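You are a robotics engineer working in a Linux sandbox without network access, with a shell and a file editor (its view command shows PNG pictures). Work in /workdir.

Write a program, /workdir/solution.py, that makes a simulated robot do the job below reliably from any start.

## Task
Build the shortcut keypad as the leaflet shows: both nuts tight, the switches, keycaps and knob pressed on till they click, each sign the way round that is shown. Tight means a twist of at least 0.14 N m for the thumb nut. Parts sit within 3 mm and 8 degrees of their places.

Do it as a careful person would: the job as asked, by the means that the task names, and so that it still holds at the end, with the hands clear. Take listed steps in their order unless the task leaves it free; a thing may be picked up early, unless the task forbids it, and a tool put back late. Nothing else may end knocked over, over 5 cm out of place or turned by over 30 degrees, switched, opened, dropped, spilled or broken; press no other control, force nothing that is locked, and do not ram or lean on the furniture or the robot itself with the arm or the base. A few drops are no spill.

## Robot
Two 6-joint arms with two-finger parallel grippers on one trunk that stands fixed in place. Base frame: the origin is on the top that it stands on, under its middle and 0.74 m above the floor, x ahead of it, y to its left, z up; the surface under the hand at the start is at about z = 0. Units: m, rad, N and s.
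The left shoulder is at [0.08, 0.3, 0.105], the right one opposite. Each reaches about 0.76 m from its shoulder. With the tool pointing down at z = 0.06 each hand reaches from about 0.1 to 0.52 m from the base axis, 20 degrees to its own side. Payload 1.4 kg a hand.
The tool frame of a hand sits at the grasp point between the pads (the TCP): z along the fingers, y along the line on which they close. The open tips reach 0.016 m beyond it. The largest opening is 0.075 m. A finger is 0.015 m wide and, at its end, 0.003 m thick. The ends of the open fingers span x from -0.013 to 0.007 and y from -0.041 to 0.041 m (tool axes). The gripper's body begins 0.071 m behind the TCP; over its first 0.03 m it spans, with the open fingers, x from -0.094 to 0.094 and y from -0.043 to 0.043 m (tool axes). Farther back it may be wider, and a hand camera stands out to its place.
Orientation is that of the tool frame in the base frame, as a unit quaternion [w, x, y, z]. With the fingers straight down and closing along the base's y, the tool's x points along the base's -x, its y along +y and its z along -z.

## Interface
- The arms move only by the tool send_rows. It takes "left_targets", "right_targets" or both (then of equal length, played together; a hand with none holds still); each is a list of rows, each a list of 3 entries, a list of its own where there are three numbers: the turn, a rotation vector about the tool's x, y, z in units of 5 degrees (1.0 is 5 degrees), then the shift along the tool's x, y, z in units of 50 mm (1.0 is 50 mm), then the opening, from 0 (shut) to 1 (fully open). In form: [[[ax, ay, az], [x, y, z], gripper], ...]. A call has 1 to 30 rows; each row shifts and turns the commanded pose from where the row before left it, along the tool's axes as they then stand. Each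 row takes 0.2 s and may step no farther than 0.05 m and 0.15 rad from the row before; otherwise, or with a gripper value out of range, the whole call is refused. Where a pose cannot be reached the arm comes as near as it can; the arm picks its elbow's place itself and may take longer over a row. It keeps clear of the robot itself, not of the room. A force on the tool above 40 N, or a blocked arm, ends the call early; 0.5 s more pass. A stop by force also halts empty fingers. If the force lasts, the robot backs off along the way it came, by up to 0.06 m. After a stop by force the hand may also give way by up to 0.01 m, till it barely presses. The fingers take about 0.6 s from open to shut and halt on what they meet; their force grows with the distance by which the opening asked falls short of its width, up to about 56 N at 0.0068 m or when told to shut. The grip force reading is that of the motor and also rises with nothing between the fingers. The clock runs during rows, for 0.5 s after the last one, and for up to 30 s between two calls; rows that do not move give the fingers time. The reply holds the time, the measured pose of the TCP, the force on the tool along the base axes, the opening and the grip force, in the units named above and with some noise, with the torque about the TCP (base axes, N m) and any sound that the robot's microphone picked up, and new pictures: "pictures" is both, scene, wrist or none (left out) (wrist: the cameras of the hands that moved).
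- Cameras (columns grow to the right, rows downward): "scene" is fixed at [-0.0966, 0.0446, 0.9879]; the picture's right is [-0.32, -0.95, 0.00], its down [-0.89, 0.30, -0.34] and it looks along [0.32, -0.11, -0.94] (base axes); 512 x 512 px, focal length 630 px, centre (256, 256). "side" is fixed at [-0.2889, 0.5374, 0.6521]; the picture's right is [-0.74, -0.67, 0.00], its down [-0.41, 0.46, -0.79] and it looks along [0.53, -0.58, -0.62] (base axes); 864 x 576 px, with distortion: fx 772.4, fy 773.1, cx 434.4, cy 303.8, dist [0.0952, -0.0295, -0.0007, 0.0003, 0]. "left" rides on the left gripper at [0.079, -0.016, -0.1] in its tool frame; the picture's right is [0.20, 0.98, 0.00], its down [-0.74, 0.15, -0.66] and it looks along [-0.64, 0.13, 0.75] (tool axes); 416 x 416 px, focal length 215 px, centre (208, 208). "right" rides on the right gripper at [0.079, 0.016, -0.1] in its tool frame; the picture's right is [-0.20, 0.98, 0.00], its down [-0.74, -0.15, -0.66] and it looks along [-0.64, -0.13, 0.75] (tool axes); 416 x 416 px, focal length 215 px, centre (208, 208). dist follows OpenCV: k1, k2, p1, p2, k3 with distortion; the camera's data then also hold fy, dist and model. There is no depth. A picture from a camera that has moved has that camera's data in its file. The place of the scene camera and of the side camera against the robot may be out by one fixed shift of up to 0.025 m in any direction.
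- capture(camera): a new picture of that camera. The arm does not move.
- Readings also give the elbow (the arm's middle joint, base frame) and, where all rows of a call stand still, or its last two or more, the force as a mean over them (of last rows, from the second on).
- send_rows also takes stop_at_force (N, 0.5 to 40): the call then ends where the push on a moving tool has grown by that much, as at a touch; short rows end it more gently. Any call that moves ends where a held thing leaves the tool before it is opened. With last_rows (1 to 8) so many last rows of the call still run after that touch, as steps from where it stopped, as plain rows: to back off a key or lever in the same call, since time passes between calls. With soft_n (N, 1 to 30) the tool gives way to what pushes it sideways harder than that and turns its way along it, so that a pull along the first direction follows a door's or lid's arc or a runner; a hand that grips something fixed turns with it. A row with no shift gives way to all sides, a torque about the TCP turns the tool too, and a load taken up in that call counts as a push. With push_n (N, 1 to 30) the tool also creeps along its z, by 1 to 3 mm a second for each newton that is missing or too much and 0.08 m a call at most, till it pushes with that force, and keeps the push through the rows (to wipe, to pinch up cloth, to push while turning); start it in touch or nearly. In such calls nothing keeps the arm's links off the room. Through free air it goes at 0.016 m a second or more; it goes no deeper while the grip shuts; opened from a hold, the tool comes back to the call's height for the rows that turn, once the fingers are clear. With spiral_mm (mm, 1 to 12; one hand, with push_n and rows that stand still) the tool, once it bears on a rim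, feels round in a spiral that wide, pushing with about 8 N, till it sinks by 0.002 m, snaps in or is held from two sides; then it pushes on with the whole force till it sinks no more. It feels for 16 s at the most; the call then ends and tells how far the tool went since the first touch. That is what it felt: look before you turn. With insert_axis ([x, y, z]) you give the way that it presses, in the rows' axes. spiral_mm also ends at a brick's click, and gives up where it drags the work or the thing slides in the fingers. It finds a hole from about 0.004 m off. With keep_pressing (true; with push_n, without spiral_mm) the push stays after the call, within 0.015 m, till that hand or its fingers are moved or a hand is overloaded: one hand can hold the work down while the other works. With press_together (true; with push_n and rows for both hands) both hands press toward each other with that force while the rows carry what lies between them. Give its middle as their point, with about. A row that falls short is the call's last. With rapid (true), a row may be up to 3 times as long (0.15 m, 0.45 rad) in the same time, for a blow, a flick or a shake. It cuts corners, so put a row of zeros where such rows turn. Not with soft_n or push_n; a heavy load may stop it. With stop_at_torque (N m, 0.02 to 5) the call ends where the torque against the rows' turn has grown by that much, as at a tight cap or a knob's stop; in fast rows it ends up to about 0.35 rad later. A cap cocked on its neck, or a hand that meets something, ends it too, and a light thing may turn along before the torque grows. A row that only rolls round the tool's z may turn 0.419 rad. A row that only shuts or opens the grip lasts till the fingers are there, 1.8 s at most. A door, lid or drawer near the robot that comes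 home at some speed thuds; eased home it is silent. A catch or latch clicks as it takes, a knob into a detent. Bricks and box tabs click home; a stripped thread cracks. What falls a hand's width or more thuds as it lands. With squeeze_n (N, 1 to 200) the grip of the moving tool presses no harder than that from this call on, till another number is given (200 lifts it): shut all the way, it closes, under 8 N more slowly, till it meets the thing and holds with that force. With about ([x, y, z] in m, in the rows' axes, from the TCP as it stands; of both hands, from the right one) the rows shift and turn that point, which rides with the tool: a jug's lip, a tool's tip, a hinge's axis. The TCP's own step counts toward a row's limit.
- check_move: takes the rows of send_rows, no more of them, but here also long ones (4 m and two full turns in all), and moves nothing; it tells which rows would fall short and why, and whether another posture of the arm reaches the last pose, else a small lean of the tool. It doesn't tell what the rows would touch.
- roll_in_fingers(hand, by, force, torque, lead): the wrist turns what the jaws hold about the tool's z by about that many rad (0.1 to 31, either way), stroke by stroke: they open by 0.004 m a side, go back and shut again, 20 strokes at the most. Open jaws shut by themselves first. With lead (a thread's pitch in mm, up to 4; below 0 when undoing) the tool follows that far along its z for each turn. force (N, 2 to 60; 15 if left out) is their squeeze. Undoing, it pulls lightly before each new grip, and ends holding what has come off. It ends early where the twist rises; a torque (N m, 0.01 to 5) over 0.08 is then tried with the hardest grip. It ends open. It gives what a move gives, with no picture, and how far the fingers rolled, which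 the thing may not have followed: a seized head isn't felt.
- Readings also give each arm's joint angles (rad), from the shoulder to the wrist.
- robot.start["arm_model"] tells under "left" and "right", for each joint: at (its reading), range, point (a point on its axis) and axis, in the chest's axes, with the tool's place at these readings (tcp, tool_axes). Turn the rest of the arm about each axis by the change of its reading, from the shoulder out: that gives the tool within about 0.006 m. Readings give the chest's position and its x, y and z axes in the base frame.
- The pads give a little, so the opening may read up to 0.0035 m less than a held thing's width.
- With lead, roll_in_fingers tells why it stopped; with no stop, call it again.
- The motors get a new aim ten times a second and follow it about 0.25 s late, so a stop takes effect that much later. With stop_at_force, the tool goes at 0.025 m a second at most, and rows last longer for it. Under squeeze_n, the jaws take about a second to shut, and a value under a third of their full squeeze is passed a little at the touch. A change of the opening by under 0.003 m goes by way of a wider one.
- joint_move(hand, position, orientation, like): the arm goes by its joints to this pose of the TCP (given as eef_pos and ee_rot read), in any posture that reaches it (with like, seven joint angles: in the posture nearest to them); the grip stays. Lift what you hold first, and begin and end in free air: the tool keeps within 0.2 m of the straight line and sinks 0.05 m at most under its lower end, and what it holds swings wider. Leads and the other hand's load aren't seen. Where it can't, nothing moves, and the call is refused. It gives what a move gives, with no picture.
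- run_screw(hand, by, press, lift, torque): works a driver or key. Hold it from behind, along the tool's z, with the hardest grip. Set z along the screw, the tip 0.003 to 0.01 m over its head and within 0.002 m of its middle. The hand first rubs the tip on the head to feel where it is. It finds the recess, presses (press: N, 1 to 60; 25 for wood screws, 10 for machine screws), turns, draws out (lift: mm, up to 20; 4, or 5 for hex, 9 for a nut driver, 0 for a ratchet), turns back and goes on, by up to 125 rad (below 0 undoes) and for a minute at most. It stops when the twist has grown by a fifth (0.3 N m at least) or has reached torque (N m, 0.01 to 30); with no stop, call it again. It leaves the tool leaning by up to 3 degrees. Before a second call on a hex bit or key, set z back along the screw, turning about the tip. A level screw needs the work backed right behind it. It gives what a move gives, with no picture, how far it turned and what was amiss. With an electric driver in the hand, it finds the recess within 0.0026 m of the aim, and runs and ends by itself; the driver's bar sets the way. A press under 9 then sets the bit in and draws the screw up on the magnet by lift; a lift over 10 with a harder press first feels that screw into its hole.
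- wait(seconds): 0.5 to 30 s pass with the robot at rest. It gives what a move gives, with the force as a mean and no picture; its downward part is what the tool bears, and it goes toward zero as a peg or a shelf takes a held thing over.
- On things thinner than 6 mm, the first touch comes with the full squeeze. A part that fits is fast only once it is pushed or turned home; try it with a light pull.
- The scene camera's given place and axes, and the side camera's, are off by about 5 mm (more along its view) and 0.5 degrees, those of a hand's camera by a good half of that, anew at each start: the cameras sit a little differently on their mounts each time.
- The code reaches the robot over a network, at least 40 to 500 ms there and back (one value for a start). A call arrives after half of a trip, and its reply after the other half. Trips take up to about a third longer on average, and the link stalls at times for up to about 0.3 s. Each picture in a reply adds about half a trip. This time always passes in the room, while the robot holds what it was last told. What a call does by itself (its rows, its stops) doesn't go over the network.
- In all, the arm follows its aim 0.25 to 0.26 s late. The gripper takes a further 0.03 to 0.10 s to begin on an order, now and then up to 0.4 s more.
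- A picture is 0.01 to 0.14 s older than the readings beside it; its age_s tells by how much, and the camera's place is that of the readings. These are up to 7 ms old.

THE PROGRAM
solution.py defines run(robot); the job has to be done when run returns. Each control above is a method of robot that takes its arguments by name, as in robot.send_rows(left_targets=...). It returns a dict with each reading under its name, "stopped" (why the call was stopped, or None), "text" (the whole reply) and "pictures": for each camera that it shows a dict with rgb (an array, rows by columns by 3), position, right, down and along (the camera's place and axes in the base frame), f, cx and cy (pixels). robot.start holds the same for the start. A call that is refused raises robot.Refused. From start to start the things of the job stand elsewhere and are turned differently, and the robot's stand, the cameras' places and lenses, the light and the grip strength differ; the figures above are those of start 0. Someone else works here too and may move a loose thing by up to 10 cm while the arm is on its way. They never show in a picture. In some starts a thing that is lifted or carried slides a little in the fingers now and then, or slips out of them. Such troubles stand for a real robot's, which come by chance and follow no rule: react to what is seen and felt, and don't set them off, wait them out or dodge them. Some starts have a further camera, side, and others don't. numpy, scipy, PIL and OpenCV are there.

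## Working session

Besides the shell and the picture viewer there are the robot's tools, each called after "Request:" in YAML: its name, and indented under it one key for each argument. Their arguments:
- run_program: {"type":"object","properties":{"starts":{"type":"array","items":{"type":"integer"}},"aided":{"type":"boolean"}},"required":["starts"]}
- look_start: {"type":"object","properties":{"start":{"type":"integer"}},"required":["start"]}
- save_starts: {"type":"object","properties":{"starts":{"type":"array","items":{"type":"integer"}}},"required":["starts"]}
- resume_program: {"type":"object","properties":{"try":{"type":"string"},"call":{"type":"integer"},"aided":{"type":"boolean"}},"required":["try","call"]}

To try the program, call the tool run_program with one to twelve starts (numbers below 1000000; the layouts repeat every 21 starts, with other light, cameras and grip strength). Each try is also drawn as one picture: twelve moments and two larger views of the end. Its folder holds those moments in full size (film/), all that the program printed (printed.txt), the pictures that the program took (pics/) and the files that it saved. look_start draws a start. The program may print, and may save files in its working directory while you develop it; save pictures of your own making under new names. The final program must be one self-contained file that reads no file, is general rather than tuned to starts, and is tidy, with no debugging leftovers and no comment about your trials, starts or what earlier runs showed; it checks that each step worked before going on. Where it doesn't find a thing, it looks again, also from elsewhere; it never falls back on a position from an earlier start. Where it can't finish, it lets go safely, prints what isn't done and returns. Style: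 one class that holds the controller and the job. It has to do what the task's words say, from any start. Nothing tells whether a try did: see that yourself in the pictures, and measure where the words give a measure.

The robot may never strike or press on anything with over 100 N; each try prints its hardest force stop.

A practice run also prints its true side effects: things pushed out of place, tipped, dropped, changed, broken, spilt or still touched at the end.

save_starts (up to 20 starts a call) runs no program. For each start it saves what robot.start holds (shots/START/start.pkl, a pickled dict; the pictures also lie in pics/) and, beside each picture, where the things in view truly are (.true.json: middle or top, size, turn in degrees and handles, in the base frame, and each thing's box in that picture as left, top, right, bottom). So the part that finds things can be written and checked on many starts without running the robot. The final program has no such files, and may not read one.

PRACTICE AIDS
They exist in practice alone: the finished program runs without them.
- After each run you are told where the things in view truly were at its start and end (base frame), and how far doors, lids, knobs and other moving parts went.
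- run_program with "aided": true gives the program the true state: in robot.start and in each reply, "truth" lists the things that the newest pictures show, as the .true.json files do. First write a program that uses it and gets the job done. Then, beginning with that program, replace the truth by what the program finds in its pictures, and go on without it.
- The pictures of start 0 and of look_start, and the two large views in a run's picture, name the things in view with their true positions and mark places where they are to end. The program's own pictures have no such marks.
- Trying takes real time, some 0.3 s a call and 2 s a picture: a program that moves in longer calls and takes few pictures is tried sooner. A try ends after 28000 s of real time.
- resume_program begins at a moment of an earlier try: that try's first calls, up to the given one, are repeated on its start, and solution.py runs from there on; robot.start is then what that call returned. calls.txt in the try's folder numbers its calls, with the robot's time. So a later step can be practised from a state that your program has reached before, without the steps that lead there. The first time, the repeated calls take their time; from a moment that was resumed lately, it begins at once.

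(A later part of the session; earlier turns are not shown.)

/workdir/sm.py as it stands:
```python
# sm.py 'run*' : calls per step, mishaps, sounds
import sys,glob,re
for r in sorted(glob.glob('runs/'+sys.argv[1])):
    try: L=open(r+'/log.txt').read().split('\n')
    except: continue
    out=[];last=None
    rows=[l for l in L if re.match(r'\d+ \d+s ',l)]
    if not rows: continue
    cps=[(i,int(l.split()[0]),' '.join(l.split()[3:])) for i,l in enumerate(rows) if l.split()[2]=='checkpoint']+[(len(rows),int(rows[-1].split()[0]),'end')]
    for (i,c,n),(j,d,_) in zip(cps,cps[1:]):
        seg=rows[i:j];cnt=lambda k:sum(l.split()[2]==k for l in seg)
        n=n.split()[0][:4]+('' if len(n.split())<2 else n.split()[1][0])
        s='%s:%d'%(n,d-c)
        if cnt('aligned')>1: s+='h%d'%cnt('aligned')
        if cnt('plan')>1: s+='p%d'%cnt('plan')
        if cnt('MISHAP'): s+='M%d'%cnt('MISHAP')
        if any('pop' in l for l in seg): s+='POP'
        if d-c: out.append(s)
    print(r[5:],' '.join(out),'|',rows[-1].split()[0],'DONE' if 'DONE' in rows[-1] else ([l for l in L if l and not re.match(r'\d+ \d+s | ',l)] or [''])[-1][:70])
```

Request:
run_program:
  starts: [401,405,408,210,211,220,224,228,301,303,400,404]
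  aided: true

```text
start 401: the program ran to its end; ended at 1574 s after 918 calls; force stops 0; side effects: kp switch yellow on the floor; kp knob on the floor; picture: runs/074_start401/film.png
truly, at the start (base frame, m): keypad base middle [0.234, -0.091, 0.019], turned -98.0 degrees; circuit board middle [0.354, -0.097, 0.019], turned -87.0 degrees; switch plate middle [0.45, -0.099, 0.012], turned -83.0 degrees; thumb nut middle [0.293, 0.19, 0.007], turned 117.0 degrees; thumb nut middle [0.172, 0.1, 0.007], turned -40.0 degrees; red key switch middle [0.343, 0.067, 0.008], turned 141.0 degrees; blue key switch middle [0.152, -0.017, 0.008], turned 84.0 degrees; yellow key switch middle [0.224, 0.099, 0.008], turned 83.0 degrees; green key switch middle [0.44, 0.115, 0.008], turned 96.0 degrees; brown key switch middle [0.329, 0.243, 0.008], turned 48.0 degrees; teal keycap middle [0.147, -0.178, 0.006], turned 31.0 degrees; orange keycap middle [0.207, -0.33, 0.006], turned 109.0 degrees; purple keycap middle [0.094, -0.134, 0.006], turned 49.0 degrees; pink keycap middle [0.428, -0.251, 0.006], turned 31.0 degrees; cream keycap middle [0.338, -0.415, 0.006], turned -48.0 degrees; knurled knob middle [0.3, -0.303, 0.009], turned -97.0 degrees
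truly, at the end (base frame, m): keypad base middle [0.234, -0.091, 0.019], turned -98.0 degrees; circuit board middle [0.354, -0.097, 0.019], turned -87.0 degrees; switch plate middle [0.45, -0.099, 0.012], turned -83.0 degrees; thumb nut middle [0.321, 0.144, 0.007], turned 105.0 degrees; thumb nut middle [0.172, 0.1, 0.007], turned -40.0 degrees; red key switch middle [0.382, 0.117, 0.008], turned -90.0 degrees; blue key switch middle [0.152, -0.017, 0.008], turned 84.0 degrees; yellow key switch middle [0.011, 0.574, -0.732], turned 21.0 degrees; green key switch middle [0.44, 0.115, 0.008], turned 96.0 degrees; brown key switch middle [0.329, 0.243, 0.008], turned 48.0 degrees; teal keycap middle [0.147, -0.178, 0.006], turned 31.0 degrees; orange keycap middle [0.277, 0.076, 0.006], turned 135.0 degrees; purple keycap middle [0.094, -0.134, 0.006], turned 49.0 degrees; pink keycap middle [0.428, -0.251, 0.006], turned 31.0 degrees; cream keycap middle [0.338, -0.415, 0.006], turned -48.0 degrees; knurled knob middle [-0.835, -0.426, -0.729], turned -99.0 degrees
Not done: board, plate, first nut, second nut, yellow switch, blue switch, red switch, green switch, brown switch, teal keycap, orange keycap, purple keycap, pink keycap, cream keycap, knob
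cpu 72

start 405: the program ran to its end; ended at 1139 s after 685 calls; force stops 0; side effects: kp knob on the floor; picture: runs/074_start405/film.png
truly, at the start (base frame, m): keypad base middle [0.263, -0.046, 0.019], turned -93.0 degrees; circuit board middle [0.347, 0.0, 0.019], turned -90.0 degrees; switch plate middle [0.42, 0.008, 0.012], turned -87.0 degrees; thumb nut middle [0.12, 0.158, 0.007], turned 100.0 degrees; thumb nut middle [0.134, 0.327, 0.007], turned 157.0 degrees; red key switch middle [0.296, 0.275, 0.008], turned -45.0 degrees; blue key switch middle [0.35, 0.2, 0.008], turned -9.0 degrees; yellow key switch middle [0.171, 0.258, 0.008], turned -158.0 degrees; green key switch middle [0.338, 0.135, 0.008], turned 4.0 degrees; brown key switch middle [0.147, 0.081, 0.008], turned 124.0 degrees; teal keycap middle [0.099, -0.16, 0.006], turned -95.0 degrees; orange keycap middle [0.155, -0.298, 0.006], turned -67.0 degrees; purple keycap middle [0.289, 0.137, 0.006], turned -104.0 degrees; pink keycap middle [0.059, -0.102, 0.006], turned -94.0 degrees; cream keycap middle [0.139, -0.062, 0.006], turned -23.0 degrees; knurled knob middle [0.242, -0.22, 0.009], turned -172.0 degrees
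truly, at the end (base frame, m): keypad base middle [0.263, -0.046, 0.019], turned -93.0 degrees; circuit board middle [0.347, 0.0, 0.019], turned -90.0 degrees; switch plate middle [0.42, 0.008, 0.012], turned -87.0 degrees; thumb nut middle [0.288, 0.202, 0.007], turned 68.0 degrees; thumb nut middle [0.134, 0.327, 0.007], turned 157.0 degrees; red key switch middle [0.167, 0.003, 0.008], turned -1.0 degrees; blue key switch middle [0.35, 0.2, 0.008], turned -9.0 degrees; yellow key switch middle [0.204, 0.124, 0.008], turned -136.0 degrees; green key switch middle [0.338, 0.135, 0.008], turned 4.0 degrees; brown key switch middle [0.147, 0.081, 0.008], turned 124.0 degrees; teal keycap middle [0.099, -0.16, 0.006], turned -95.0 degrees; orange keycap middle [0.363, -0.163, 0.006], turned 135.0 degrees; purple keycap middle [0.289, 0.137, 0.006], turned -104.0 degrees; pink keycap middle [0.059, -0.102, 0.006], turned -94.0 degrees; cream keycap middle [0.139, -0.062, 0.006], turned -23.0 degrees; knurled knob middle [-0.634, -0.233, -0.729], turned -64.0 degrees
Not done: board, plate, first nut, second nut, yellow switch, blue switch, red switch, green switch, brown switch, teal keycap, orange keycap, purple keycap, pink keycap, cream keycap, knob
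cpu 61

start 408: the program ran to its end; ended at 884 s after 564 calls; force stops 0; side effects: none; picture: runs/074_start408/film.png
truly, at the start (base frame, m): keypad base middle [0.239, -0.114, 0.019], turned -91.0 degrees; circuit board middle [0.366, 0.194, 0.009], turned 88.0 degrees; switch plate middle [0.436, -0.097, 0.012], turned -99.0 degrees; thumb nut middle [0.271, 0.144, 0.007], turned 61.0 degrees; thumb nut middle [0.21, 0.037, 0.007], turned 147.0 degrees; red key switch middle [0.13, 0.013, 0.008], turned -80.0 degrees; blue key switch middle [0.282, 0.034, 0.008], turned 146.0 degrees; yellow key switch middle [0.132, -0.058, 0.008], turned -81.0 degrees; green key switch middle [0.196, 0.185, 0.008], turned 50.0 degrees; brown key switch middle [0.152, 0.129, 0.008], turned 8.0 degrees; teal keycap middle [0.388, -0.314, 0.006], turned -107.0 degrees; orange keycap middle [0.15, -0.184, 0.006], turned -102.0 degrees; purple keycap middle [0.172, -0.233, 0.006], turned -76.0 degrees; pink keycap middle [0.166, -0.32, 0.006], turned 54.0 degrees; cream keycap middle [0.295, -0.338, 0.006], turned 145.0 degrees; knurled knob middle [0.338, -0.175, 0.009], turned -53.0 degrees
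truly, at the end (base frame, m): keypad base middle [0.239, -0.114, 0.019], turned -91.0 degrees; circuit board middle [0.366, 0.194, 0.009], turned 88.0 degrees; switch plate middle [0.436, -0.097, 0.012], turned -99.0 degrees; thumb nut middle [0.271, 0.144, 0.007], turned 61.0 degrees; thumb nut middle [0.268, 0.225, 0.007], turned -54.0 degrees; red key switch middle [0.23, 0.086, 0.008], turned 45.0 degrees; blue key switch middle [0.282, 0.034, 0.008], turned 146.0 degrees; yellow key switch middle [0.331, -0.102, 0.008], turned -89.0 degrees; green key switch middle [0.196, 0.185, 0.008], turned 50.0 degrees; brown key switch middle [0.152, 0.129, 0.008], turned 8.0 degrees; teal keycap middle [0.388, -0.314, 0.006], turned -107.0 degrees; orange keycap middle [0.352, 0.016, 0.006], turned 134.0 degrees; purple keycap middle [0.172, -0.233, 0.006], turned -76.0 degrees; pink keycap middle [0.166, -0.32, 0.006], turned 54.0 degrees; cream keycap middle [0.295, -0.338, 0.006], turned 145.0 degrees; knurled knob middle [0.329, -0.225, 0.009], turned 80.0 degrees
Not done: board, plate, first nut, second nut, yellow switch, blue switch, red switch, green switch, brown switch, teal keycap, orange keycap, purple keycap, pink keycap, cream keycap, knob
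cpu 66

start 210: the program ran to its end; ended at 1199 s after 855 calls; force stops 0; side effects: none; picture: runs/074_start210/film.png
truly, at the start (base frame, m): keypad base middle [0.202, -0.019, 0.019], turned -92.0 degrees; circuit board middle [0.297, -0.05, 0.019], turned -90.0 degrees; switch plate middle [0.371, -0.051, 0.012], turned -85.0 degrees; thumb nut middle [0.233, 0.14, 0.007], turned -83.0 degrees; thumb nut middle [0.014, 0.071, 0.007], turned 162.0 degrees; red key switch middle [0.007, 0.189, 0.008], turned -52.0 degrees; blue key switch middle [0.358, 0.239, 0.008], turned 14.0 degrees; yellow key switch middle [0.068, 0.091, 0.008], turned -13.0 degrees; green key switch middle [0.037, 0.137, 0.008], turned -5.0 degrees; brown key switch middle [0.084, 0.023, 0.008], turned -74.0 degrees; teal keycap middle [0.093, -0.043, 0.006], turned 22.0 degrees; orange keycap middle [0.052, -0.096, 0.006], turned -179.0 degrees; purple keycap middle [0.203, -0.235, 0.006], turned 2.0 degrees; pink keycap middle [0.155, -0.318, 0.006], turned 169.0 degrees; cream keycap middle [0.202, -0.295, 0.006], turned 50.0 degrees; knurled knob middle [0.401, -0.263, 0.009], turned 60.0 degrees
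truly, at the end (base frame, m): keypad base middle [0.2, -0.019, 0.019], turned -93.0 degrees; circuit board middle [0.207, -0.019, 0.027], turned -93.0 degrees; switch plate middle [0.207, -0.019, 0.023], turned -93.0 degrees; thumb nut middle [0.202, -0.114, 0.032], turned -125.0 degrees; thumb nut middle [0.212, 0.076, 0.032], turned -18.0 degrees; red key switch middle [0.21, 0.04, 0.028], turned 87.0 degrees; blue key switch middle [0.209, 0.016, 0.028], turned -3.0 degrees; yellow key switch middle [0.208, -0.007, 0.028], turned -93.0 degrees; green key switch middle [0.206, -0.031, 0.028], turned 87.0 degrees; brown key switch middle [0.205, -0.055, 0.028], turned -93.0 degrees; teal keycap middle [0.093, -0.043, 0.006], turned 22.0 degrees; orange keycap middle [0.052, -0.096, 0.006], turned -179.0 degrees; purple keycap middle [0.203, -0.235, 0.006], turned 2.0 degrees; pink keycap middle [0.155, -0.318, 0.006], turned 169.0 degrees; cream keycap middle [0.202, -0.295, 0.006], turned 50.0 degrees; knurled knob middle [0.401, -0.263, 0.009], turned 60.0 degrees
Trying again: the first nut slipped out of the fingers
Trying again: the first nut slipped out of the fingers
cpu 69

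start 211: the program ran to its end; ended at 1273 s after 834 calls; force stops 0; side effects: none; picture: runs/074_start211/film.png
truly, at the start (base frame, m): keypad base middle [0.118, -0.071, 0.019], turned 93.0 degrees; circuit board middle [0.346, -0.059, 0.019], turned -87.0 degrees; switch plate middle [0.435, -0.059, 0.012], turned -91.0 degrees; thumb nut middle [0.439, 0.083, 0.007], turned -23.0 degrees; thumb nut middle [0.153, 0.262, 0.007], turned 134.0 degrees; red key switch middle [0.228, 0.185, 0.008], turned -138.0 degrees; blue key switch middle [0.187, -0.191, 0.008], turned -149.0 degrees; yellow key switch middle [0.242, -0.004, 0.008], turned 76.0 degrees; green key switch middle [0.333, 0.195, 0.008], turned -159.0 degrees; brown key switch middle [0.384, 0.224, 0.008], turned 126.0 degrees; teal keycap middle [0.031, -0.102, 0.006], turned 130.0 degrees; orange keycap middle [0.441, -0.281, 0.006], turned 76.0 degrees; purple keycap middle [0.195, -0.046, 0.006], turned 128.0 degrees; pink keycap middle [0.242, -0.353, 0.006], turned 48.0 degrees; cream keycap middle [0.286, -0.296, 0.006], turned -52.0 degrees; knurled knob middle [0.227, -0.131, 0.009], turned 48.0 degrees
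truly, at the end (base frame, m): keypad base middle [0.118, -0.07, 0.019], turned 92.0 degrees; circuit board middle [0.111, -0.07, 0.027], turned 93.0 degrees; switch plate middle [0.111, -0.07, 0.023], turned -87.0 degrees; thumb nut middle [0.115, -0.165, 0.032], turned 134.0 degrees; thumb nut middle [0.107, 0.025, 0.032], turned 133.0 degrees; red key switch middle [0.114, -0.13, 0.028], turned 3.0 degrees; blue key switch middle [0.113, -0.106, 0.028], turned -177.0 degrees; yellow key switch middle [0.112, -0.082, 0.028], turned 93.0 degrees; green key switch middle [0.111, -0.058, 0.028], turned -177.0 degrees; brown key switch middle [0.109, -0.034, 0.028], turned 93.0 degrees; teal keycap middle [0.031, -0.102, 0.006], turned 130.0 degrees; orange keycap middle [0.441, -0.281, 0.006], turned 76.0 degrees; purple keycap middle [0.195, -0.046, 0.006], turned 128.0 degrees; pink keycap middle [0.242, -0.353, 0.006], turned 48.0 degrees; cream keycap middle [0.286, -0.296, 0.006], turned -52.0 degrees; knurled knob middle [0.227, -0.131, 0.009], turned 48.0 degrees
Trying again: the plate slipped out of the fingers
Trying again: the first nut slipped out of the fingers
cpu 60

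start 220: the program ran to its end; ended at 1114 s after 711 calls; force stops 0; side effects: none; picture: runs/074_start220/film.png
truly, at the start (base frame, m): keypad base middle [0.246, 0.096, 0.019], turned -91.0 degrees; circuit board middle [0.38, 0.178, 0.017], turned 73.0 degrees; switch plate middle [0.429, 0.093, 0.012], turned -93.0 degrees; thumb nut middle [0.239, 0.367, 0.007], turned -111.0 degrees; thumb nut middle [0.116, 0.243, 0.007], turned 99.0 degrees; red key switch middle [0.231, 0.43, 0.008], turned -119.0 degrees; blue key switch middle [0.3, 0.349, 0.008], turned 20.0 degrees; yellow key switch middle [0.219, 0.242, 0.008], turned 117.0 degrees; green key switch middle [0.151, 0.341, 0.008], turned 16.0 degrees; brown key switch middle [0.27, 0.307, 0.008], turned -2.0 degrees; teal keycap middle [0.195, -0.076, 0.006], turned 63.0 degrees; purple keycap middle [0.078, -0.132, 0.006], turned -36.0 degrees; pink keycap middle [0.321, -0.15, 0.006], turned 155.0 degrees; cream keycap middle [0.277, -0.095, 0.006], turned 152.0 degrees; knurled knob middle [0.351, -0.073, 0.009], turned 125.0 degrees; output transformer middle [0.39, -0.3, 0.022], turned -90.0 degrees
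truly, at the end (base frame, m): keypad base middle [0.245, 0.095, 0.019], turned -91.0 degrees; circuit board middle [0.252, 0.095, 0.027], turned -91.0 degrees; switch plate middle [0.252, 0.095, 0.023], turned -91.0 degrees; thumb nut middle [0.253, 0.19, 0.032], turned -135.0 degrees; thumb nut middle [0.251, 0.0, 0.032], turned 138.0 degrees; red key switch middle [0.253, 0.155, 0.028], turned 179.0 degrees; blue key switch middle [0.253, 0.131, 0.028], turned -1.0 degrees; yellow key switch middle [0.252, 0.107, 0.028], turned -1.0 degrees; green key switch middle [0.252, 0.083, 0.028], turned -1.0 degrees; brown key switch middle [0.252, 0.059, 0.028], turned -1.0 degrees; teal keycap middle [0.195, -0.076, 0.006], turned 63.0 degrees; purple keycap middle [0.078, -0.132, 0.006], turned -36.0 degrees; pink keycap middle [0.321, -0.15, 0.006], turned 155.0 degrees; cream keycap middle [0.277, -0.095, 0.006], turned 152.0 degrees; knurled knob middle [0.351, -0.073, 0.009], turned 125.0 degrees; brass nut middle [0.225, -0.405, 0.007], turned -90.0 degrees
cpu 58

start 224: the program ran to its end; ended at 1147 s after 749 calls; force stops 0; side effects: none; picture: runs/074_start224/film.png
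truly, at the start (base frame, m): keypad base middle [0.248, 0.005, 0.019], turned -102.0 degrees; circuit board middle [0.347, 0.0, 0.019], turned -90.0 degrees; switch plate middle [0.423, 0.007, 0.012], turned -96.0 degrees; thumb nut middle [0.156, 0.202, 0.007], turned -36.0 degrees; thumb nut middle [0.437, 0.218, 0.007], turned -100.0 degrees; red key switch middle [0.256, 0.208, 0.008], turned -170.0 degrees; blue key switch middle [0.294, 0.177, 0.008], turned 166.0 degrees; yellow key switch middle [0.202, 0.208, 0.008], turned -72.0 degrees; green key switch middle [0.189, 0.278, 0.008], turned 45.0 degrees; brown key switch middle [0.335, 0.205, 0.008], turned -56.0 degrees; teal keycap middle [0.212, -0.237, 0.006], turned -129.0 degrees; orange keycap middle [0.093, -0.115, 0.006], turned -116.0 degrees; purple keycap middle [0.066, -0.023, 0.006], turned -87.0 degrees; pink keycap middle [0.415, -0.181, 0.006], turned 168.0 degrees; cream keycap middle [0.165, -0.146, 0.006], turned 130.0 degrees; knurled knob middle [0.282, -0.205, 0.009], turned 82.0 degrees
truly, at the end (base frame, m): keypad base middle [0.248, 0.005, 0.019], turned -102.0 degrees; circuit board middle [0.255, 0.004, 0.027], turned -102.0 degrees; switch plate middle [0.254, 0.004, 0.023], turned -102.0 degrees; thumb nut middle [0.235, -0.089, 0.032], turned -91.0 degrees; thumb nut middle [0.274, 0.097, 0.032], turned -140.0 degrees; red key switch middle [0.267, 0.063, 0.028], turned 168.0 degrees; blue key switch middle [0.262, 0.039, 0.028], turned 168.0 degrees; yellow key switch middle [0.257, 0.016, 0.028], turned -102.0 degrees; green key switch middle [0.252, -0.008, 0.028], turned -102.0 degrees; brown key switch middle [0.247, -0.031, 0.028], turned -102.0 degrees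; teal keycap middle [0.212, -0.237, 0.006], turned -129.0 degrees; orange keycap middle [0.093, -0.115, 0.006], turned -116.0 degrees; purple keycap middle [0.066, -0.023, 0.006], turned -87.0 degrees; pink keycap middle [0.415, -0.181, 0.006], turned 168.0 degrees; cream keycap middle [0.165, -0.146, 0.006], turned 130.0 degrees; knurled knob middle [0.282, -0.205, 0.009], turned 82.0 degrees
cpu 57

start 228: the program ran to its end; ended at 973 s after 666 calls; force stops 0; side effects: none; picture: runs/074_start228/film.png
truly, at the start (base frame, m): keypad base middle [0.26, 0.005, 0.019], turned -87.0 degrees; circuit board middle [0.353, 0.008, 0.019], turned -89.0 degrees; switch plate middle [0.421, 0.001, 0.012], turned -88.0 degrees; thumb nut middle [0.229, 0.191, 0.007], turned 140.0 degrees; thumb nut middle [0.151, 0.255, 0.007], turned 61.0 degrees; red key switch middle [0.371, 0.227, 0.008], turned 88.0 degrees; blue key switch middle [0.188, 0.375, 0.008], turned -164.0 degrees; yellow key switch middle [0.131, 0.151, 0.008], turned 130.0 degrees; green key switch middle [0.305, 0.192, 0.008], turned 129.0 degrees; brown key switch middle [0.159, 0.053, 0.008], turned -129.0 degrees; teal keycap middle [0.126, -0.169, 0.006], turned -12.0 degrees; orange keycap middle [0.323, -0.177, 0.006], turned -37.0 degrees; purple keycap middle [0.441, -0.225, 0.006], turned 97.0 degrees; pink keycap middle [0.18, -0.21, 0.006], turned 115.0 degrees; cream keycap middle [0.229, -0.301, 0.006], turned 30.0 degrees; knurled knob middle [0.287, -0.244, 0.009], turned 170.0 degrees
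truly, at the end (base frame, m): keypad base middle [0.259, 0.005, 0.019], turned -86.0 degrees; circuit board middle [0.265, 0.006, 0.027], turned -87.0 degrees; switch plate middle [0.265, 0.006, 0.023], turned -86.0 degrees; thumb nut middle [0.26, 0.101, 0.032], turned 115.0 degrees; thumb nut middle [0.271, -0.089, 0.032], turned 164.0 degrees; red key switch middle [0.262, 0.066, 0.028], turned 93.0 degrees; blue key switch middle [0.263, 0.042, 0.028], turned -176.0 degrees; yellow key switch middle [0.265, 0.018, 0.028], turned -177.0 degrees; green key switch middle [0.266, -0.006, 0.028], turned 93.0 degrees; brown key switch middle [0.268, -0.03, 0.028], turned -87.0 degrees; teal keycap middle [0.126, -0.169, 0.006], turned -12.0 degrees; purple keycap middle [0.441, -0.225, 0.006], turned 97.0 degrees; pink keycap middle [0.18, -0.21, 0.006], turned 115.0 degrees; cream keycap middle [0.229, -0.301, 0.006], turned 30.0 degrees; knurled knob middle [0.287, -0.244, 0.009], turned 170.0 degrees; scrap tray middle [0.18, 0.675, 0.011], turned -90.0 degrees
cpu 57

start 301: the program ran to its end; ended at 825 s after 693 calls; force stops 0; side effects: none; picture: runs/074_start301/film.png
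truly, at the start (base frame, m): keypad base middle [0.248, 0.164, 0.019], turned -88.0 degrees; circuit board middle [0.362, 0.27, 0.018], turned 74.0 degrees; switch plate middle [0.424, 0.194, 0.012], turned -97.0 degrees; thumb nut middle [0.11, 0.218, 0.007], turned -30.0 degrees; thumb nut middle [0.165, 0.267, 0.007], turned -56.0 degrees; red key switch middle [0.158, 0.127, 0.008], turned 171.0 degrees; blue key switch middle [0.222, 0.328, 0.008], turned -24.0 degrees; yellow key switch middle [0.398, 0.485, 0.008], turned 75.0 degrees; green key switch middle [0.451, 0.34, 0.008], turned -58.0 degrees; brown key switch middle [0.183, 0.445, 0.008], turned -142.0 degrees; teal keycap middle [0.317, 0.036, 0.006], turned 131.0 degrees; orange keycap middle [0.249, 0.0, 0.006], turned 75.0 degrees; purple keycap middle [0.401, -0.021, 0.006], turned -180.0 degrees; pink keycap middle [0.221, -0.098, 0.006], turned 108.0 degrees; cream keycap middle [0.046, 0.159, 0.006], turned -148.0 degrees; knurled knob middle [0.119, -0.013, 0.009], turned 148.0 degrees
truly, at the end (base frame, m): keypad base middle [0.247, 0.164, 0.019], turned -88.0 degrees; circuit board middle [0.254, 0.164, 0.027], turned -88.0 degrees; switch plate middle [0.254, 0.164, 0.023], turned -88.0 degrees; thumb nut middle [0.252, 0.259, 0.032], turned -6.0 degrees; thumb nut middle [0.257, 0.069, 0.032], turned -86.0 degrees; red key switch middle [0.252, 0.224, 0.028], turned -88.0 degrees; blue key switch middle [0.253, 0.2, 0.028], turned 1.0 degrees; yellow key switch middle [0.254, 0.176, 0.028], turned 2.0 degrees; green key switch middle [0.254, 0.152, 0.028], turned -89.0 degrees; brown key switch middle [0.255, 0.128, 0.028], turned -178.0 degrees; teal keycap middle [0.317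, 0.036, 0.006], turned 131.0 degrees; orange keycap middle [0.249, 0.0, 0.006], turned 75.0 degrees; purple keycap middle [0.401, -0.021, 0.006], turned -180.0 degrees; pink keycap middle [0.221, -0.098, 0.006], turned 108.0 degrees; cream keycap middle [0.046, 0.159, 0.006], turned -148.0 degrees; knurled knob middle [0.119, -0.013, 0.009], turned 148.0 degrees
cpu 59

start 303: the program ran to its end; ended at 944 s after 645 calls; force stops 0; side effects: none; picture: runs/074_start303/film.png
truly, at the start (base frame, m): keypad base middle [0.239, -0.114, 0.019], turned -91.0 degrees; circuit board middle [0.366, 0.194, 0.009], turned 88.0 degrees; switch plate middle [0.436, -0.097, 0.012], turned -99.0 degrees; thumb nut middle [0.271, 0.144, 0.007], turned 61.0 degrees; thumb nut middle [0.21, 0.037, 0.007], turned 147.0 degrees; red key switch middle [0.13, 0.013, 0.008], turned -80.0 degrees; blue key switch middle [0.282, 0.034, 0.008], turned 146.0 degrees; yellow key switch middle [0.132, -0.058, 0.008], turned -81.0 degrees; green key switch middle [0.196, 0.185, 0.008], turned 50.0 degrees; brown key switch middle [0.152, 0.129, 0.008], turned 8.0 degrees; teal keycap middle [0.388, -0.314, 0.006], turned -107.0 degrees; orange keycap middle [0.15, -0.184, 0.006], turned -102.0 degrees; purple keycap middle [0.172, -0.233, 0.006], turned -76.0 degrees; pink keycap middle [0.166, -0.32, 0.006], turned 54.0 degrees; cream keycap middle [0.295, -0.338, 0.006], turned 145.0 degrees; knurled knob middle [0.338, -0.175, 0.009], turned -53.0 degrees
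truly, at the end (base frame, m): keypad base middle [0.239, -0.114, 0.019], turned -91.0 degrees; circuit board middle [0.246, -0.115, 0.027], turned -91.0 degrees; switch plate middle [0.246, -0.115, 0.023], turned -91.0 degrees; thumb nut middle [0.248, -0.019, 0.032], turned 26.0 degrees; thumb nut middle [0.245, -0.209, 0.032], turned 119.0 degrees; red key switch middle [0.247, -0.055, 0.028], turned -91.0 degrees; blue key switch middle [0.247, -0.079, 0.028], turned 179.0 degrees; yellow key switch middle [0.246, -0.103, 0.028], turned -91.0 degrees; green key switch middle [0.246, -0.127, 0.028], turned 179.0 degrees; brown key switch middle [0.245, -0.151, 0.028], turned -90.0 degrees; teal keycap middle [0.388, -0.314, 0.006], turned -107.0 degrees; orange keycap middle [0.15, -0.184, 0.006], turned -102.0 degrees; purple keycap middle [0.172, -0.233, 0.006], turned -76.0 degrees; pink keycap middle [0.166, -0.32, 0.006], turned 54.0 degrees; cream keycap middle [0.295, -0.338, 0.006], turned 145.0 degrees; knurled knob middle [0.338, -0.175, 0.009], turned -53.0 degrees
cpu 52

start 400: the program ran to its end; ended at 1228 s after 936 calls; force stops 0; side effects: none; picture: runs/074_start400/film.png
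truly, at the start (base frame, m): keypad base middle [0.118, -0.071, 0.019], turned 93.0 degrees; circuit board middle [0.346, -0.059, 0.019], turned -87.0 degrees; switch plate middle [0.435, -0.059, 0.012], turned -91.0 degrees; thumb nut middle [0.439, 0.083, 0.007], turned -23.0 degrees; thumb nut middle [0.153, 0.262, 0.007], turned 134.0 degrees; red key switch middle [0.228, 0.185, 0.008], turned -138.0 degrees; blue key switch middle [0.187, -0.191, 0.008], turned -149.0 degrees; yellow key switch middle [0.242, -0.004, 0.008], turned 76.0 degrees; green key switch middle [0.333, 0.195, 0.008], turned -159.0 degrees; brown key switch middle [0.384, 0.224, 0.008], turned 126.0 degrees; teal keycap middle [0.031, -0.102, 0.006], turned 130.0 degrees; orange keycap middle [0.441, -0.281, 0.006], turned 76.0 degrees; purple keycap middle [0.195, -0.046, 0.006], turned 128.0 degrees; pink keycap middle [0.242, -0.353, 0.006], turned 48.0 degrees; cream keycap middle [0.286, -0.296, 0.006], turned -52.0 degrees; knurled knob middle [0.227, -0.131, 0.009], turned 48.0 degrees
truly, at the end (base frame, m): keypad base middle [0.118, -0.069, 0.019], turned 93.0 degrees; circuit board middle [0.111, -0.07, 0.027], turned 93.0 degrees; switch plate middle [0.111, -0.069, 0.023], turned -87.0 degrees; thumb nut middle [0.115, -0.164, 0.032], turned 43.0 degrees; thumb nut middle [0.107, 0.026, 0.032], turned 43.0 degrees; red key switch middle [0.114, -0.13, 0.028], turned -177.0 degrees; blue key switch middle [0.112, -0.106, 0.028], turned -177.0 degrees; yellow key switch middle [0.111, -0.082, 0.028], turned 93.0 degrees; green key switch middle [0.11, -0.058, 0.028], turned -177.0 degrees; brown key switch middle [0.109, -0.034, 0.028], turned 93.0 degrees; teal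 keycap middle [0.031, -0.102, 0.006], turned 130.0 degrees; orange keycap middle [0.441, -0.281, 0.006], turned 76.0 degrees; purple keycap middle [0.195, -0.046, 0.006], turned 128.0 degrees; pink keycap middle [0.242, -0.353, 0.006], turned 48.0 degrees; cream keycap middle [0.286, -0.296, 0.006], turned -52.0 degrees; knurled knob middle [0.227, -0.131, 0.009], turned 48.0 degrees
cpu 61

start 404: the program ran to its end; ended at 1059 s after 626 calls; force stops 0; side effects: none; picture: runs/074_start404/film.png
truly, at the start (base frame, m): keypad base middle [0.226, 0.323, 0.019], turned -85.0 degrees; circuit board middle [0.166, 0.101, 0.009], turned -148.0 degrees; switch plate middle [0.44, 0.339, 0.012], turned -89.0 degrees; thumb nut middle [0.312, 0.394, 0.007], turned -63.0 degrees; thumb nut middle [0.329, 0.445, 0.007], turned 32.0 degrees; red key switch middle [0.363, 0.407, 0.008], turned 175.0 degrees; blue key switch middle [0.269, 0.542, 0.008], turned 44.0 degrees; yellow key switch middle [0.028, 0.488, 0.008], turned 165.0 degrees; green key switch middle [0.416, 0.571, 0.008], turned -122.0 degrees; brown key switch middle [0.143, 0.243, 0.008], turned 34.0 degrees; teal keycap middle [0.381, 0.151, 0.006], turned -118.0 degrees; orange keycap middle [0.413, 0.023, 0.006], turned 80.0 degrees; purple keycap middle [0.302, 0.027, 0.006], turned -105.0 degrees; pink keycap middle [0.11, 0.376, 0.006], turned 3.0 degrees; cream keycap middle [0.435, 0.146, 0.006], turned -101.0 degrees; knurled knob middle [0.336, 0.145, 0.009], turned -81.0 degrees
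truly, at the end (base frame, m): keypad base middle [0.225, 0.323, 0.019], turned -85.0 degrees; circuit board middle [0.232, 0.323, 0.027], turned -85.0 degrees; switch plate middle [0.232, 0.323, 0.023], turned -85.0 degrees; thumb nut middle [0.241, 0.229, 0.032], turned -97.0 degrees; thumb nut middle [0.223, 0.418, 0.032], turned 1.0 degrees; red key switch middle [0.226, 0.383, 0.028], turned -175.0 degrees; blue key switch middle [0.229, 0.359, 0.028], turned 5.0 degrees; yellow key switch middle [0.231, 0.335, 0.028], turned 95.0 degrees; green key switch middle [0.233, 0.311, 0.028], turned -174.0 degrees; brown key switch middle [0.235, 0.287, 0.028], turned 96.0 degrees; teal keycap middle [0.381, 0.151, 0.006], turned -118.0 degrees; orange keycap middle [0.413, 0.023, 0.006], turned 80.0 degrees; purple keycap middle [0.302, 0.027, 0.006], turned -105.0 degrees; pink keycap middle [0.11, 0.376, 0.006], turned 3.0 degrees; cream keycap middle [0.435, 0.146, 0.006], turned -101.0 degrees; knurled knob middle [0.336, 0.145, 0.009], turned -81.0 degrees
cpu 53
```

```bash
cd /workdir; python sm.py '074*' 2>&1 | cut -c1-260 | tail -60
```

```text
074_start210 boar:39 plat:34 firsn:386p10M2 secon:111 yells:34 blues:33 reds:90p2 grees:37 brows:32 | 855 
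074_start211 boar:57h3 plat:69p2M1 firsn:252p2M1 secon:178p2 yells:37 blues:34 reds:59p2 grees:43 brows:38 | 834 
074_start220 boar:35 plat:35 firsn:104 secon:167p2 yells:121POP blues:43 reds:31 grees:78p2 brows:35 | 711 
074_start224 boar:45h3 plat:42 firsn:102 secon:118 yells:129POP blues:37 reds:30 grees:149p2POP brows:34 | 749 
074_start228 boar:37 plat:32 firsn:103 secon:172p3 yells:127POP blues:35 reds:30 grees:31 brows:34 | 666 
074_start301 boar:40 plat:34 firsn:246p2 secon:140p2 yells:47 blues:32 reds:30 grees:32 brows:29 | 693 
074_start303 boar:60h2p2 plat:31 firsn:113 secon:109 yells:32 blues:37 reds:36 grees:42h2 brows:121POP | 645 
074_start400 boar:48h2 plat:38 firsn:209 secon:162 yells:255POP blues:30 reds:63p2 grees:36 brows:31 | 936 
074_start401 yells:339 orank:55p2 firsn:58p2 knob:341 reds:63p2 | 918 
074_start404 boar:90h6 plat:44 firsn:104 secon:105 yells:30 blues:32 reds:31 grees:43h2 brows:84p2 | 626 
074_start405 yells:76p2 orank:88p2 firsn:57p2 knob:338 reds:58p2 | 685 
074_start408 yells:183p7M1 orank:57p2 firsn:130p4M2 knob:73p2 reds:59p2 | 564 
```

```bash
cd /workdir; cat lv.sh; cat exp074.py; ls runs | tail -15
```

```text
#!/bin/sh
# lv.sh run [grep -v pattern]
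for r in runs/$1; do echo "== $r"; grep -v -E "trim|^ |${2:-xxx}" $r/log.txt | sed 's/-0\.0/0/g; s/ 0\.0\b/ 0/g' | cut -c1-130; done
import sys,os;sys.path.insert(0,'/workdir')
from dv import *
S=int(os.getcwd().split('start')[-1]) if 'start' in os.getcwd() else 0
class Got(Exception): pass
class Rear(Dev):
    """puts a part behind an arm's foot, forgets that, and has it found and fetched"""
    limit=1200
    def feel_keypad(s,*a): pass
    def mount(s,thing,slot,arm): s.note('GOT',thing.name);s.put_aside(arm);raise Got
    def build(s):
        s.note('checkpoint','board')
        for i,p in [(5,(-.085,.26)),(11,(-.06,-.17)),(3,(-.05,.47)),(15,(-.09,-.24)),(7,(-.05,.14))]:
            thing=s.things[i];s.note('checkpoint',thing.name);arm=s.arms[p[1]<0];arms=s.arms
            try:
                for _ in range(4):
                    s.make_way(arm);s.arms=[arm]
                    try: plan=s.plan(thing)
                    except Stuck:
                        x,thing.x=thing.x,0;bp,s.base.pose=s.base.pose,level(.3,.25*arm.side,0,1.57)
                        try: plan=s.plan(thing)
                        finally: thing.x,s.base.pose=x,bp
                    finally: s.arms=arms
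                    if s.pick(thing,plan): break
                else: raise Stuck('no pick')
                spots=level(*p,0,np.arange(24)*15*DEG);spot=s.easiest(arm,thing,spots,arm.hold)
                if spot is None: s.note('NOSPOT');s.put_aside(arm);continue
                s.set_down(thing,spot,arm);s.travel(arm,PARK);s.note('HIDDEN',np.array(p)/MM)
                thing.pose=level(.09)@thing.pose;s.locate(thing);upset=False
                for _ in range(8):
                    try: s.recover(thing) if upset else s.bring(thing);upset=False
                    except Mishap as m: s.note('MISHAP',str(m)[:100]);upset=True
            except Got: pass
            except (Stuck,Mishap) as e:
                s.note('LOST',thing.name,e)
                try: s.stand_clear()
                except (Stuck,Mishap): pass
def run(robot): session(robot,Rear) if S in(401,405,408) else session(robot,Dev,stop='teal keycap')
073_start303
073_start305
073_start402
074_start210
074_start211
074_start220
074_start224
074_start228
074_start301
074_start303
074_start400
074_start401
074_start404
074_start405
074_start408
```

```bash
cd /workdir; ./lv.sh '074_start40[158]' | grep -E "==|checkpoint|HIDDEN|GOT|LOST|MISHAP|NOSPOT|locat|set_down|put" | head -120
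```

```text
== runs/074_start401
62 158s checkpoint board
62 158s checkpoint yellow switch
88 219s HIDDEN [-85.0 260.0]
398 734s LOST yellow switch the yellow switch is nowhere to be seen
401 742s checkpoint orange keycap
424 774s HIDDEN [-60.0 -170.0]
434 792s located orange keycap 0.45 [-58.0 -174.2 -0.1] 0 | z0-11 t0
448 811s GOT orange keycap
456 825s checkpoint first nut
481 862s HIDDEN [-50.0 470.0]
492 882s located first nut 0.46 [-51.3 467.3 0] 0 | z0-13 t0
506 899s GOT first nut
514 912s checkpoint knob
540 952s HIDDEN [-90.0 -240.0]
852 1470s LOST knob the knob is nowhere to be seen
855 1478s checkpoint red switch
881 1518s HIDDEN [-50.0 140.0]
891 1536s located red switch 0.43 [-46.0 142.7 -0.1] 0 | z0-16 t0
906 1554s GOT red switch
== runs/074_start405
68 162s checkpoint board
68 162s checkpoint yellow switch
94 217s HIDDEN [-85.0 260.0]
118 263s located yellow switch 0.48 [-75.8 255.5 -0.1] 0 | z0-16 t0
136 286s GOT yellow switch
144 297s checkpoint orange keycap
196 351s HIDDEN [-60.0 -170.0]
206 369s located orange keycap 0.44 [-62.6 -171.8 -0.1] 0 | z0-11 t0
222 394s GOT orange keycap
232 415s checkpoint first nut
256 449s HIDDEN [-50.0 470.0]
267 469s located first nut 0.44 [-48.4 467.2 -0.1] 0 | z0-13 t0
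281 486s GOT first nut
289 499s checkpoint knob
312 534s HIDDEN [-90.0 -240.0]
624 1044s LOST knob the knob is nowhere to be seen
627 1052s checkpoint red switch
650 1083s HIDDEN [-50.0 140.0]
660 1102s located red switch 0.47 [-45.5 144.5 -0.1] 0 | z0-16 t0
673 1120s GOT red switch
== runs/074_start408
62 143s checkpoint board
62 143s checkpoint yellow switch
88 201s HIDDEN [-85.0 260.0]
112 243s located yellow switch 0.47 [-77.9 263.7 -0.3] 0 | z0-16 t0
132 268s MISHAP the yellow switch slipped out of the fingers | z0-16 t0 [4.0 139.0]
144 286s located yellow switch 0.45 [-10.0 139.3 -0.1] 0 | z0-16 t0
237 424s GOT yellow switch
245 436s checkpoint orange keycap
268 463s HIDDEN [-60.0 -170.0]
278 480s located orange keycap 0.46 [-57.5 -174.0 0.1] 0 | z0-11 t0
293 498s GOT orange keycap
302 514s checkpoint first nut
327 548s HIDDEN [-50.0 470.0]
338 566s located first nut 0.43 [-50.9 465.5 -0.1] 0 | z0-13 t0
352 582s GOT first nut
356 587s MISHAP the first nut slipped out of the fingers | z0-13 t0 [271.0 144.0]
368 609s located first nut 0.37 [195.7 389.8 0.1] 0 | z0-13 t0
388 632s GOT first nut
392 639s MISHAP the first nut slipped out of the fingers | z0-13 t0 [267.0 227.0]
404 660s located first nut 0.39 [252.5 228.3 0] 0 | z0-13 t0
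424 687s GOT first nut
432 696s checkpoint knob
456 730s HIDDEN [-90.0 -240.0]
480 773s located knob 0.40 [-83.2 -243.2 0] 0 | z0-17 t0
497 790s GOT knob
505 803s checkpoint red switch
529 835s HIDDEN [-50.0 140.0]
539 852s located red switch 0.43 [-48.2 146.9 0] 0 | z0-16 t0
552 867s GOT red switch
```

```bash
cd /workdir; python k3.py '074*' 2>&1 | cut -c1-200 | tail -60
```

```text
074_start210     [0.22 0.03]    n18                    [0.09 0.07]    n6 
074_start211     [0.11 0.35]    n9                     [-0.   0.3]    n6 
074_start220 POP [-0.33  0.58]  n4  [-0.39  0.58]  n6  [-0.4   0.51]  n6 
074_start224 POP [0.36 0.13]    n7                     [0.51 0.22]    n6 
074_start228 POP [-0.81 -0.08]  n9  [-0.66  0.05]  n1  [-0.68 -0.08]  n5 
074_start301     [ 0.17 -0.28]  n9                     [ 0.15 -0.25]  n6 
074_start303     [ 0.03 -0.02]  n9  [ 0.09 -0.08]  n3  [0.07 0.13]    n5 
074_start400 POP                                       [-0.36  0.75]  n6 
074_start404                                           [ 0.12 -0.14]  n6 
```

```bash
cd /workdir; cp -r src src_074; wc -l src/*.py; cat src/70_job.py
```

```text
    80 src/00_head.py
    89 src/10_math.py
   167 src/15_shapes.py
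   284 src/20_arm.py
   242 src/30_camera.py
   255 src/40_find.py
   213 src/50_plan.py
   565 src/60_handle.py
    98 src/70_job.py
  1993 total

    # ------------------------------------------------------------------ the job

    def bring(self, thing):
        """Takes a part from where it lies to its place, or one step nearer."""
        if thing.pose is None and not self.locate(thing):
            raise Stuck('the %s is nowhere to be seen' % thing.name)
        plan = self.plan(thing)
        slot = inv(self.base.pose) @ plan.goal
        if plan.final and thing.kind.long:
            self.measure_studs(plan.arm, at_height(slot, LOOKOUT) @ inv(plan.hold))
        elif plan.final:
            self.feel_keypad(thing, plan.arm, heading(slot @ inv(plan.hold) @ TIPS))
        if self.unlatched() or not self.pick(thing, plan):
            return
        if plan.final:
            self.mount(thing, slot, plan.arm)
        else:
            self.set_down(thing, plan.goal, plan.arm)

    def recover(self, thing):
        """After a mishap: puts down what is still held, or lets go and looks where the part has got to."""
        arm, thing.upset = self.busy, True
        if arm and arm.load and arm.gap > arm.load.kind.width - 5 * MM:
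            return self.put_aside(arm)
        if arm:
            if arm.load:
                self.let_fall(arm)
            self.release(arm, max(thing.kind.width + 10 * MM - arm.gap, 0))
            self.withdraw(arm)
        if thing.slot is None:
            self.locate(thing)

    def fit(self, thing):
        """Takes a part one step further, once all that is on the keypad has clicked."""
        if self.unlatched():
            return self.make_fast()
        self.sprung = 0
        if thing.slot is None:
            self.bring(thing)
        elif thing.kind is NUT:
            self.tighten(thing)
        else:
            thing.done = True

    def build(self):
        """Works on the first part that isn't done till there is none, and tries again after mishaps."""
        tries, upset = Counter(), None
        while upset or not all(thing.done for thing in self.things):
            thing = upset or next(thing for thing in self.things if not thing.done)
            if not tries[thing.name]: self.note('checkpoint', thing.name)  # DEV
            tries[thing.name] += 1
            if tries[thing.name] > 40:
                raise Stuck('the %s could not be fitted' % thing.name)
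            try:
                self.recover(thing) if upset else self.fit(thing)
                upset = None
                if all(other.done for other in self.things):
                    self.stand_clear()
                    self.things[-1].done = not self.unlatched()
            except Mishap as mishap:
                self.note('MISHAP', str(mishap)[:110], self.sounds)
                print('Trying again:', mishap)
                upset = thing

    def stand_clear(self):
        """Puts down or lets go of what is held, and takes the hand away."""
        arm = self.busy
        if arm and arm.load:
            self.recover(arm.load)
        elif arm and self.tool(arm)[2, 3] < LOOKOUT + TIP:
            self.release(arm)
            self.withdraw(arm)
        if self.busy:
            self.travel(self.busy, PARK)

    def work(self):
        try:
            self.survey()
            self.find_parts()
            self.feel_table()
            self.forget_parts()
            self.find_parts()
            self.build()
        except (Stuck, Mishap) as trouble:
            self.note('STUCK', trouble)
            print('Stopped:', trouble)
        try:
            self.stand_clear()
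        except (Stuck, Mishap) as trouble:
            print('The hands are not clear:', trouble)
        missing = [thing.name for thing in self.things if not thing.done]
        print('Not done: ' + ', '.join(missing) if missing else 'The keypad is built.')
        self.note('DONE' if not missing else 'FAILED')


def run(robot):
    KeypadBuilder(robot).work()
```

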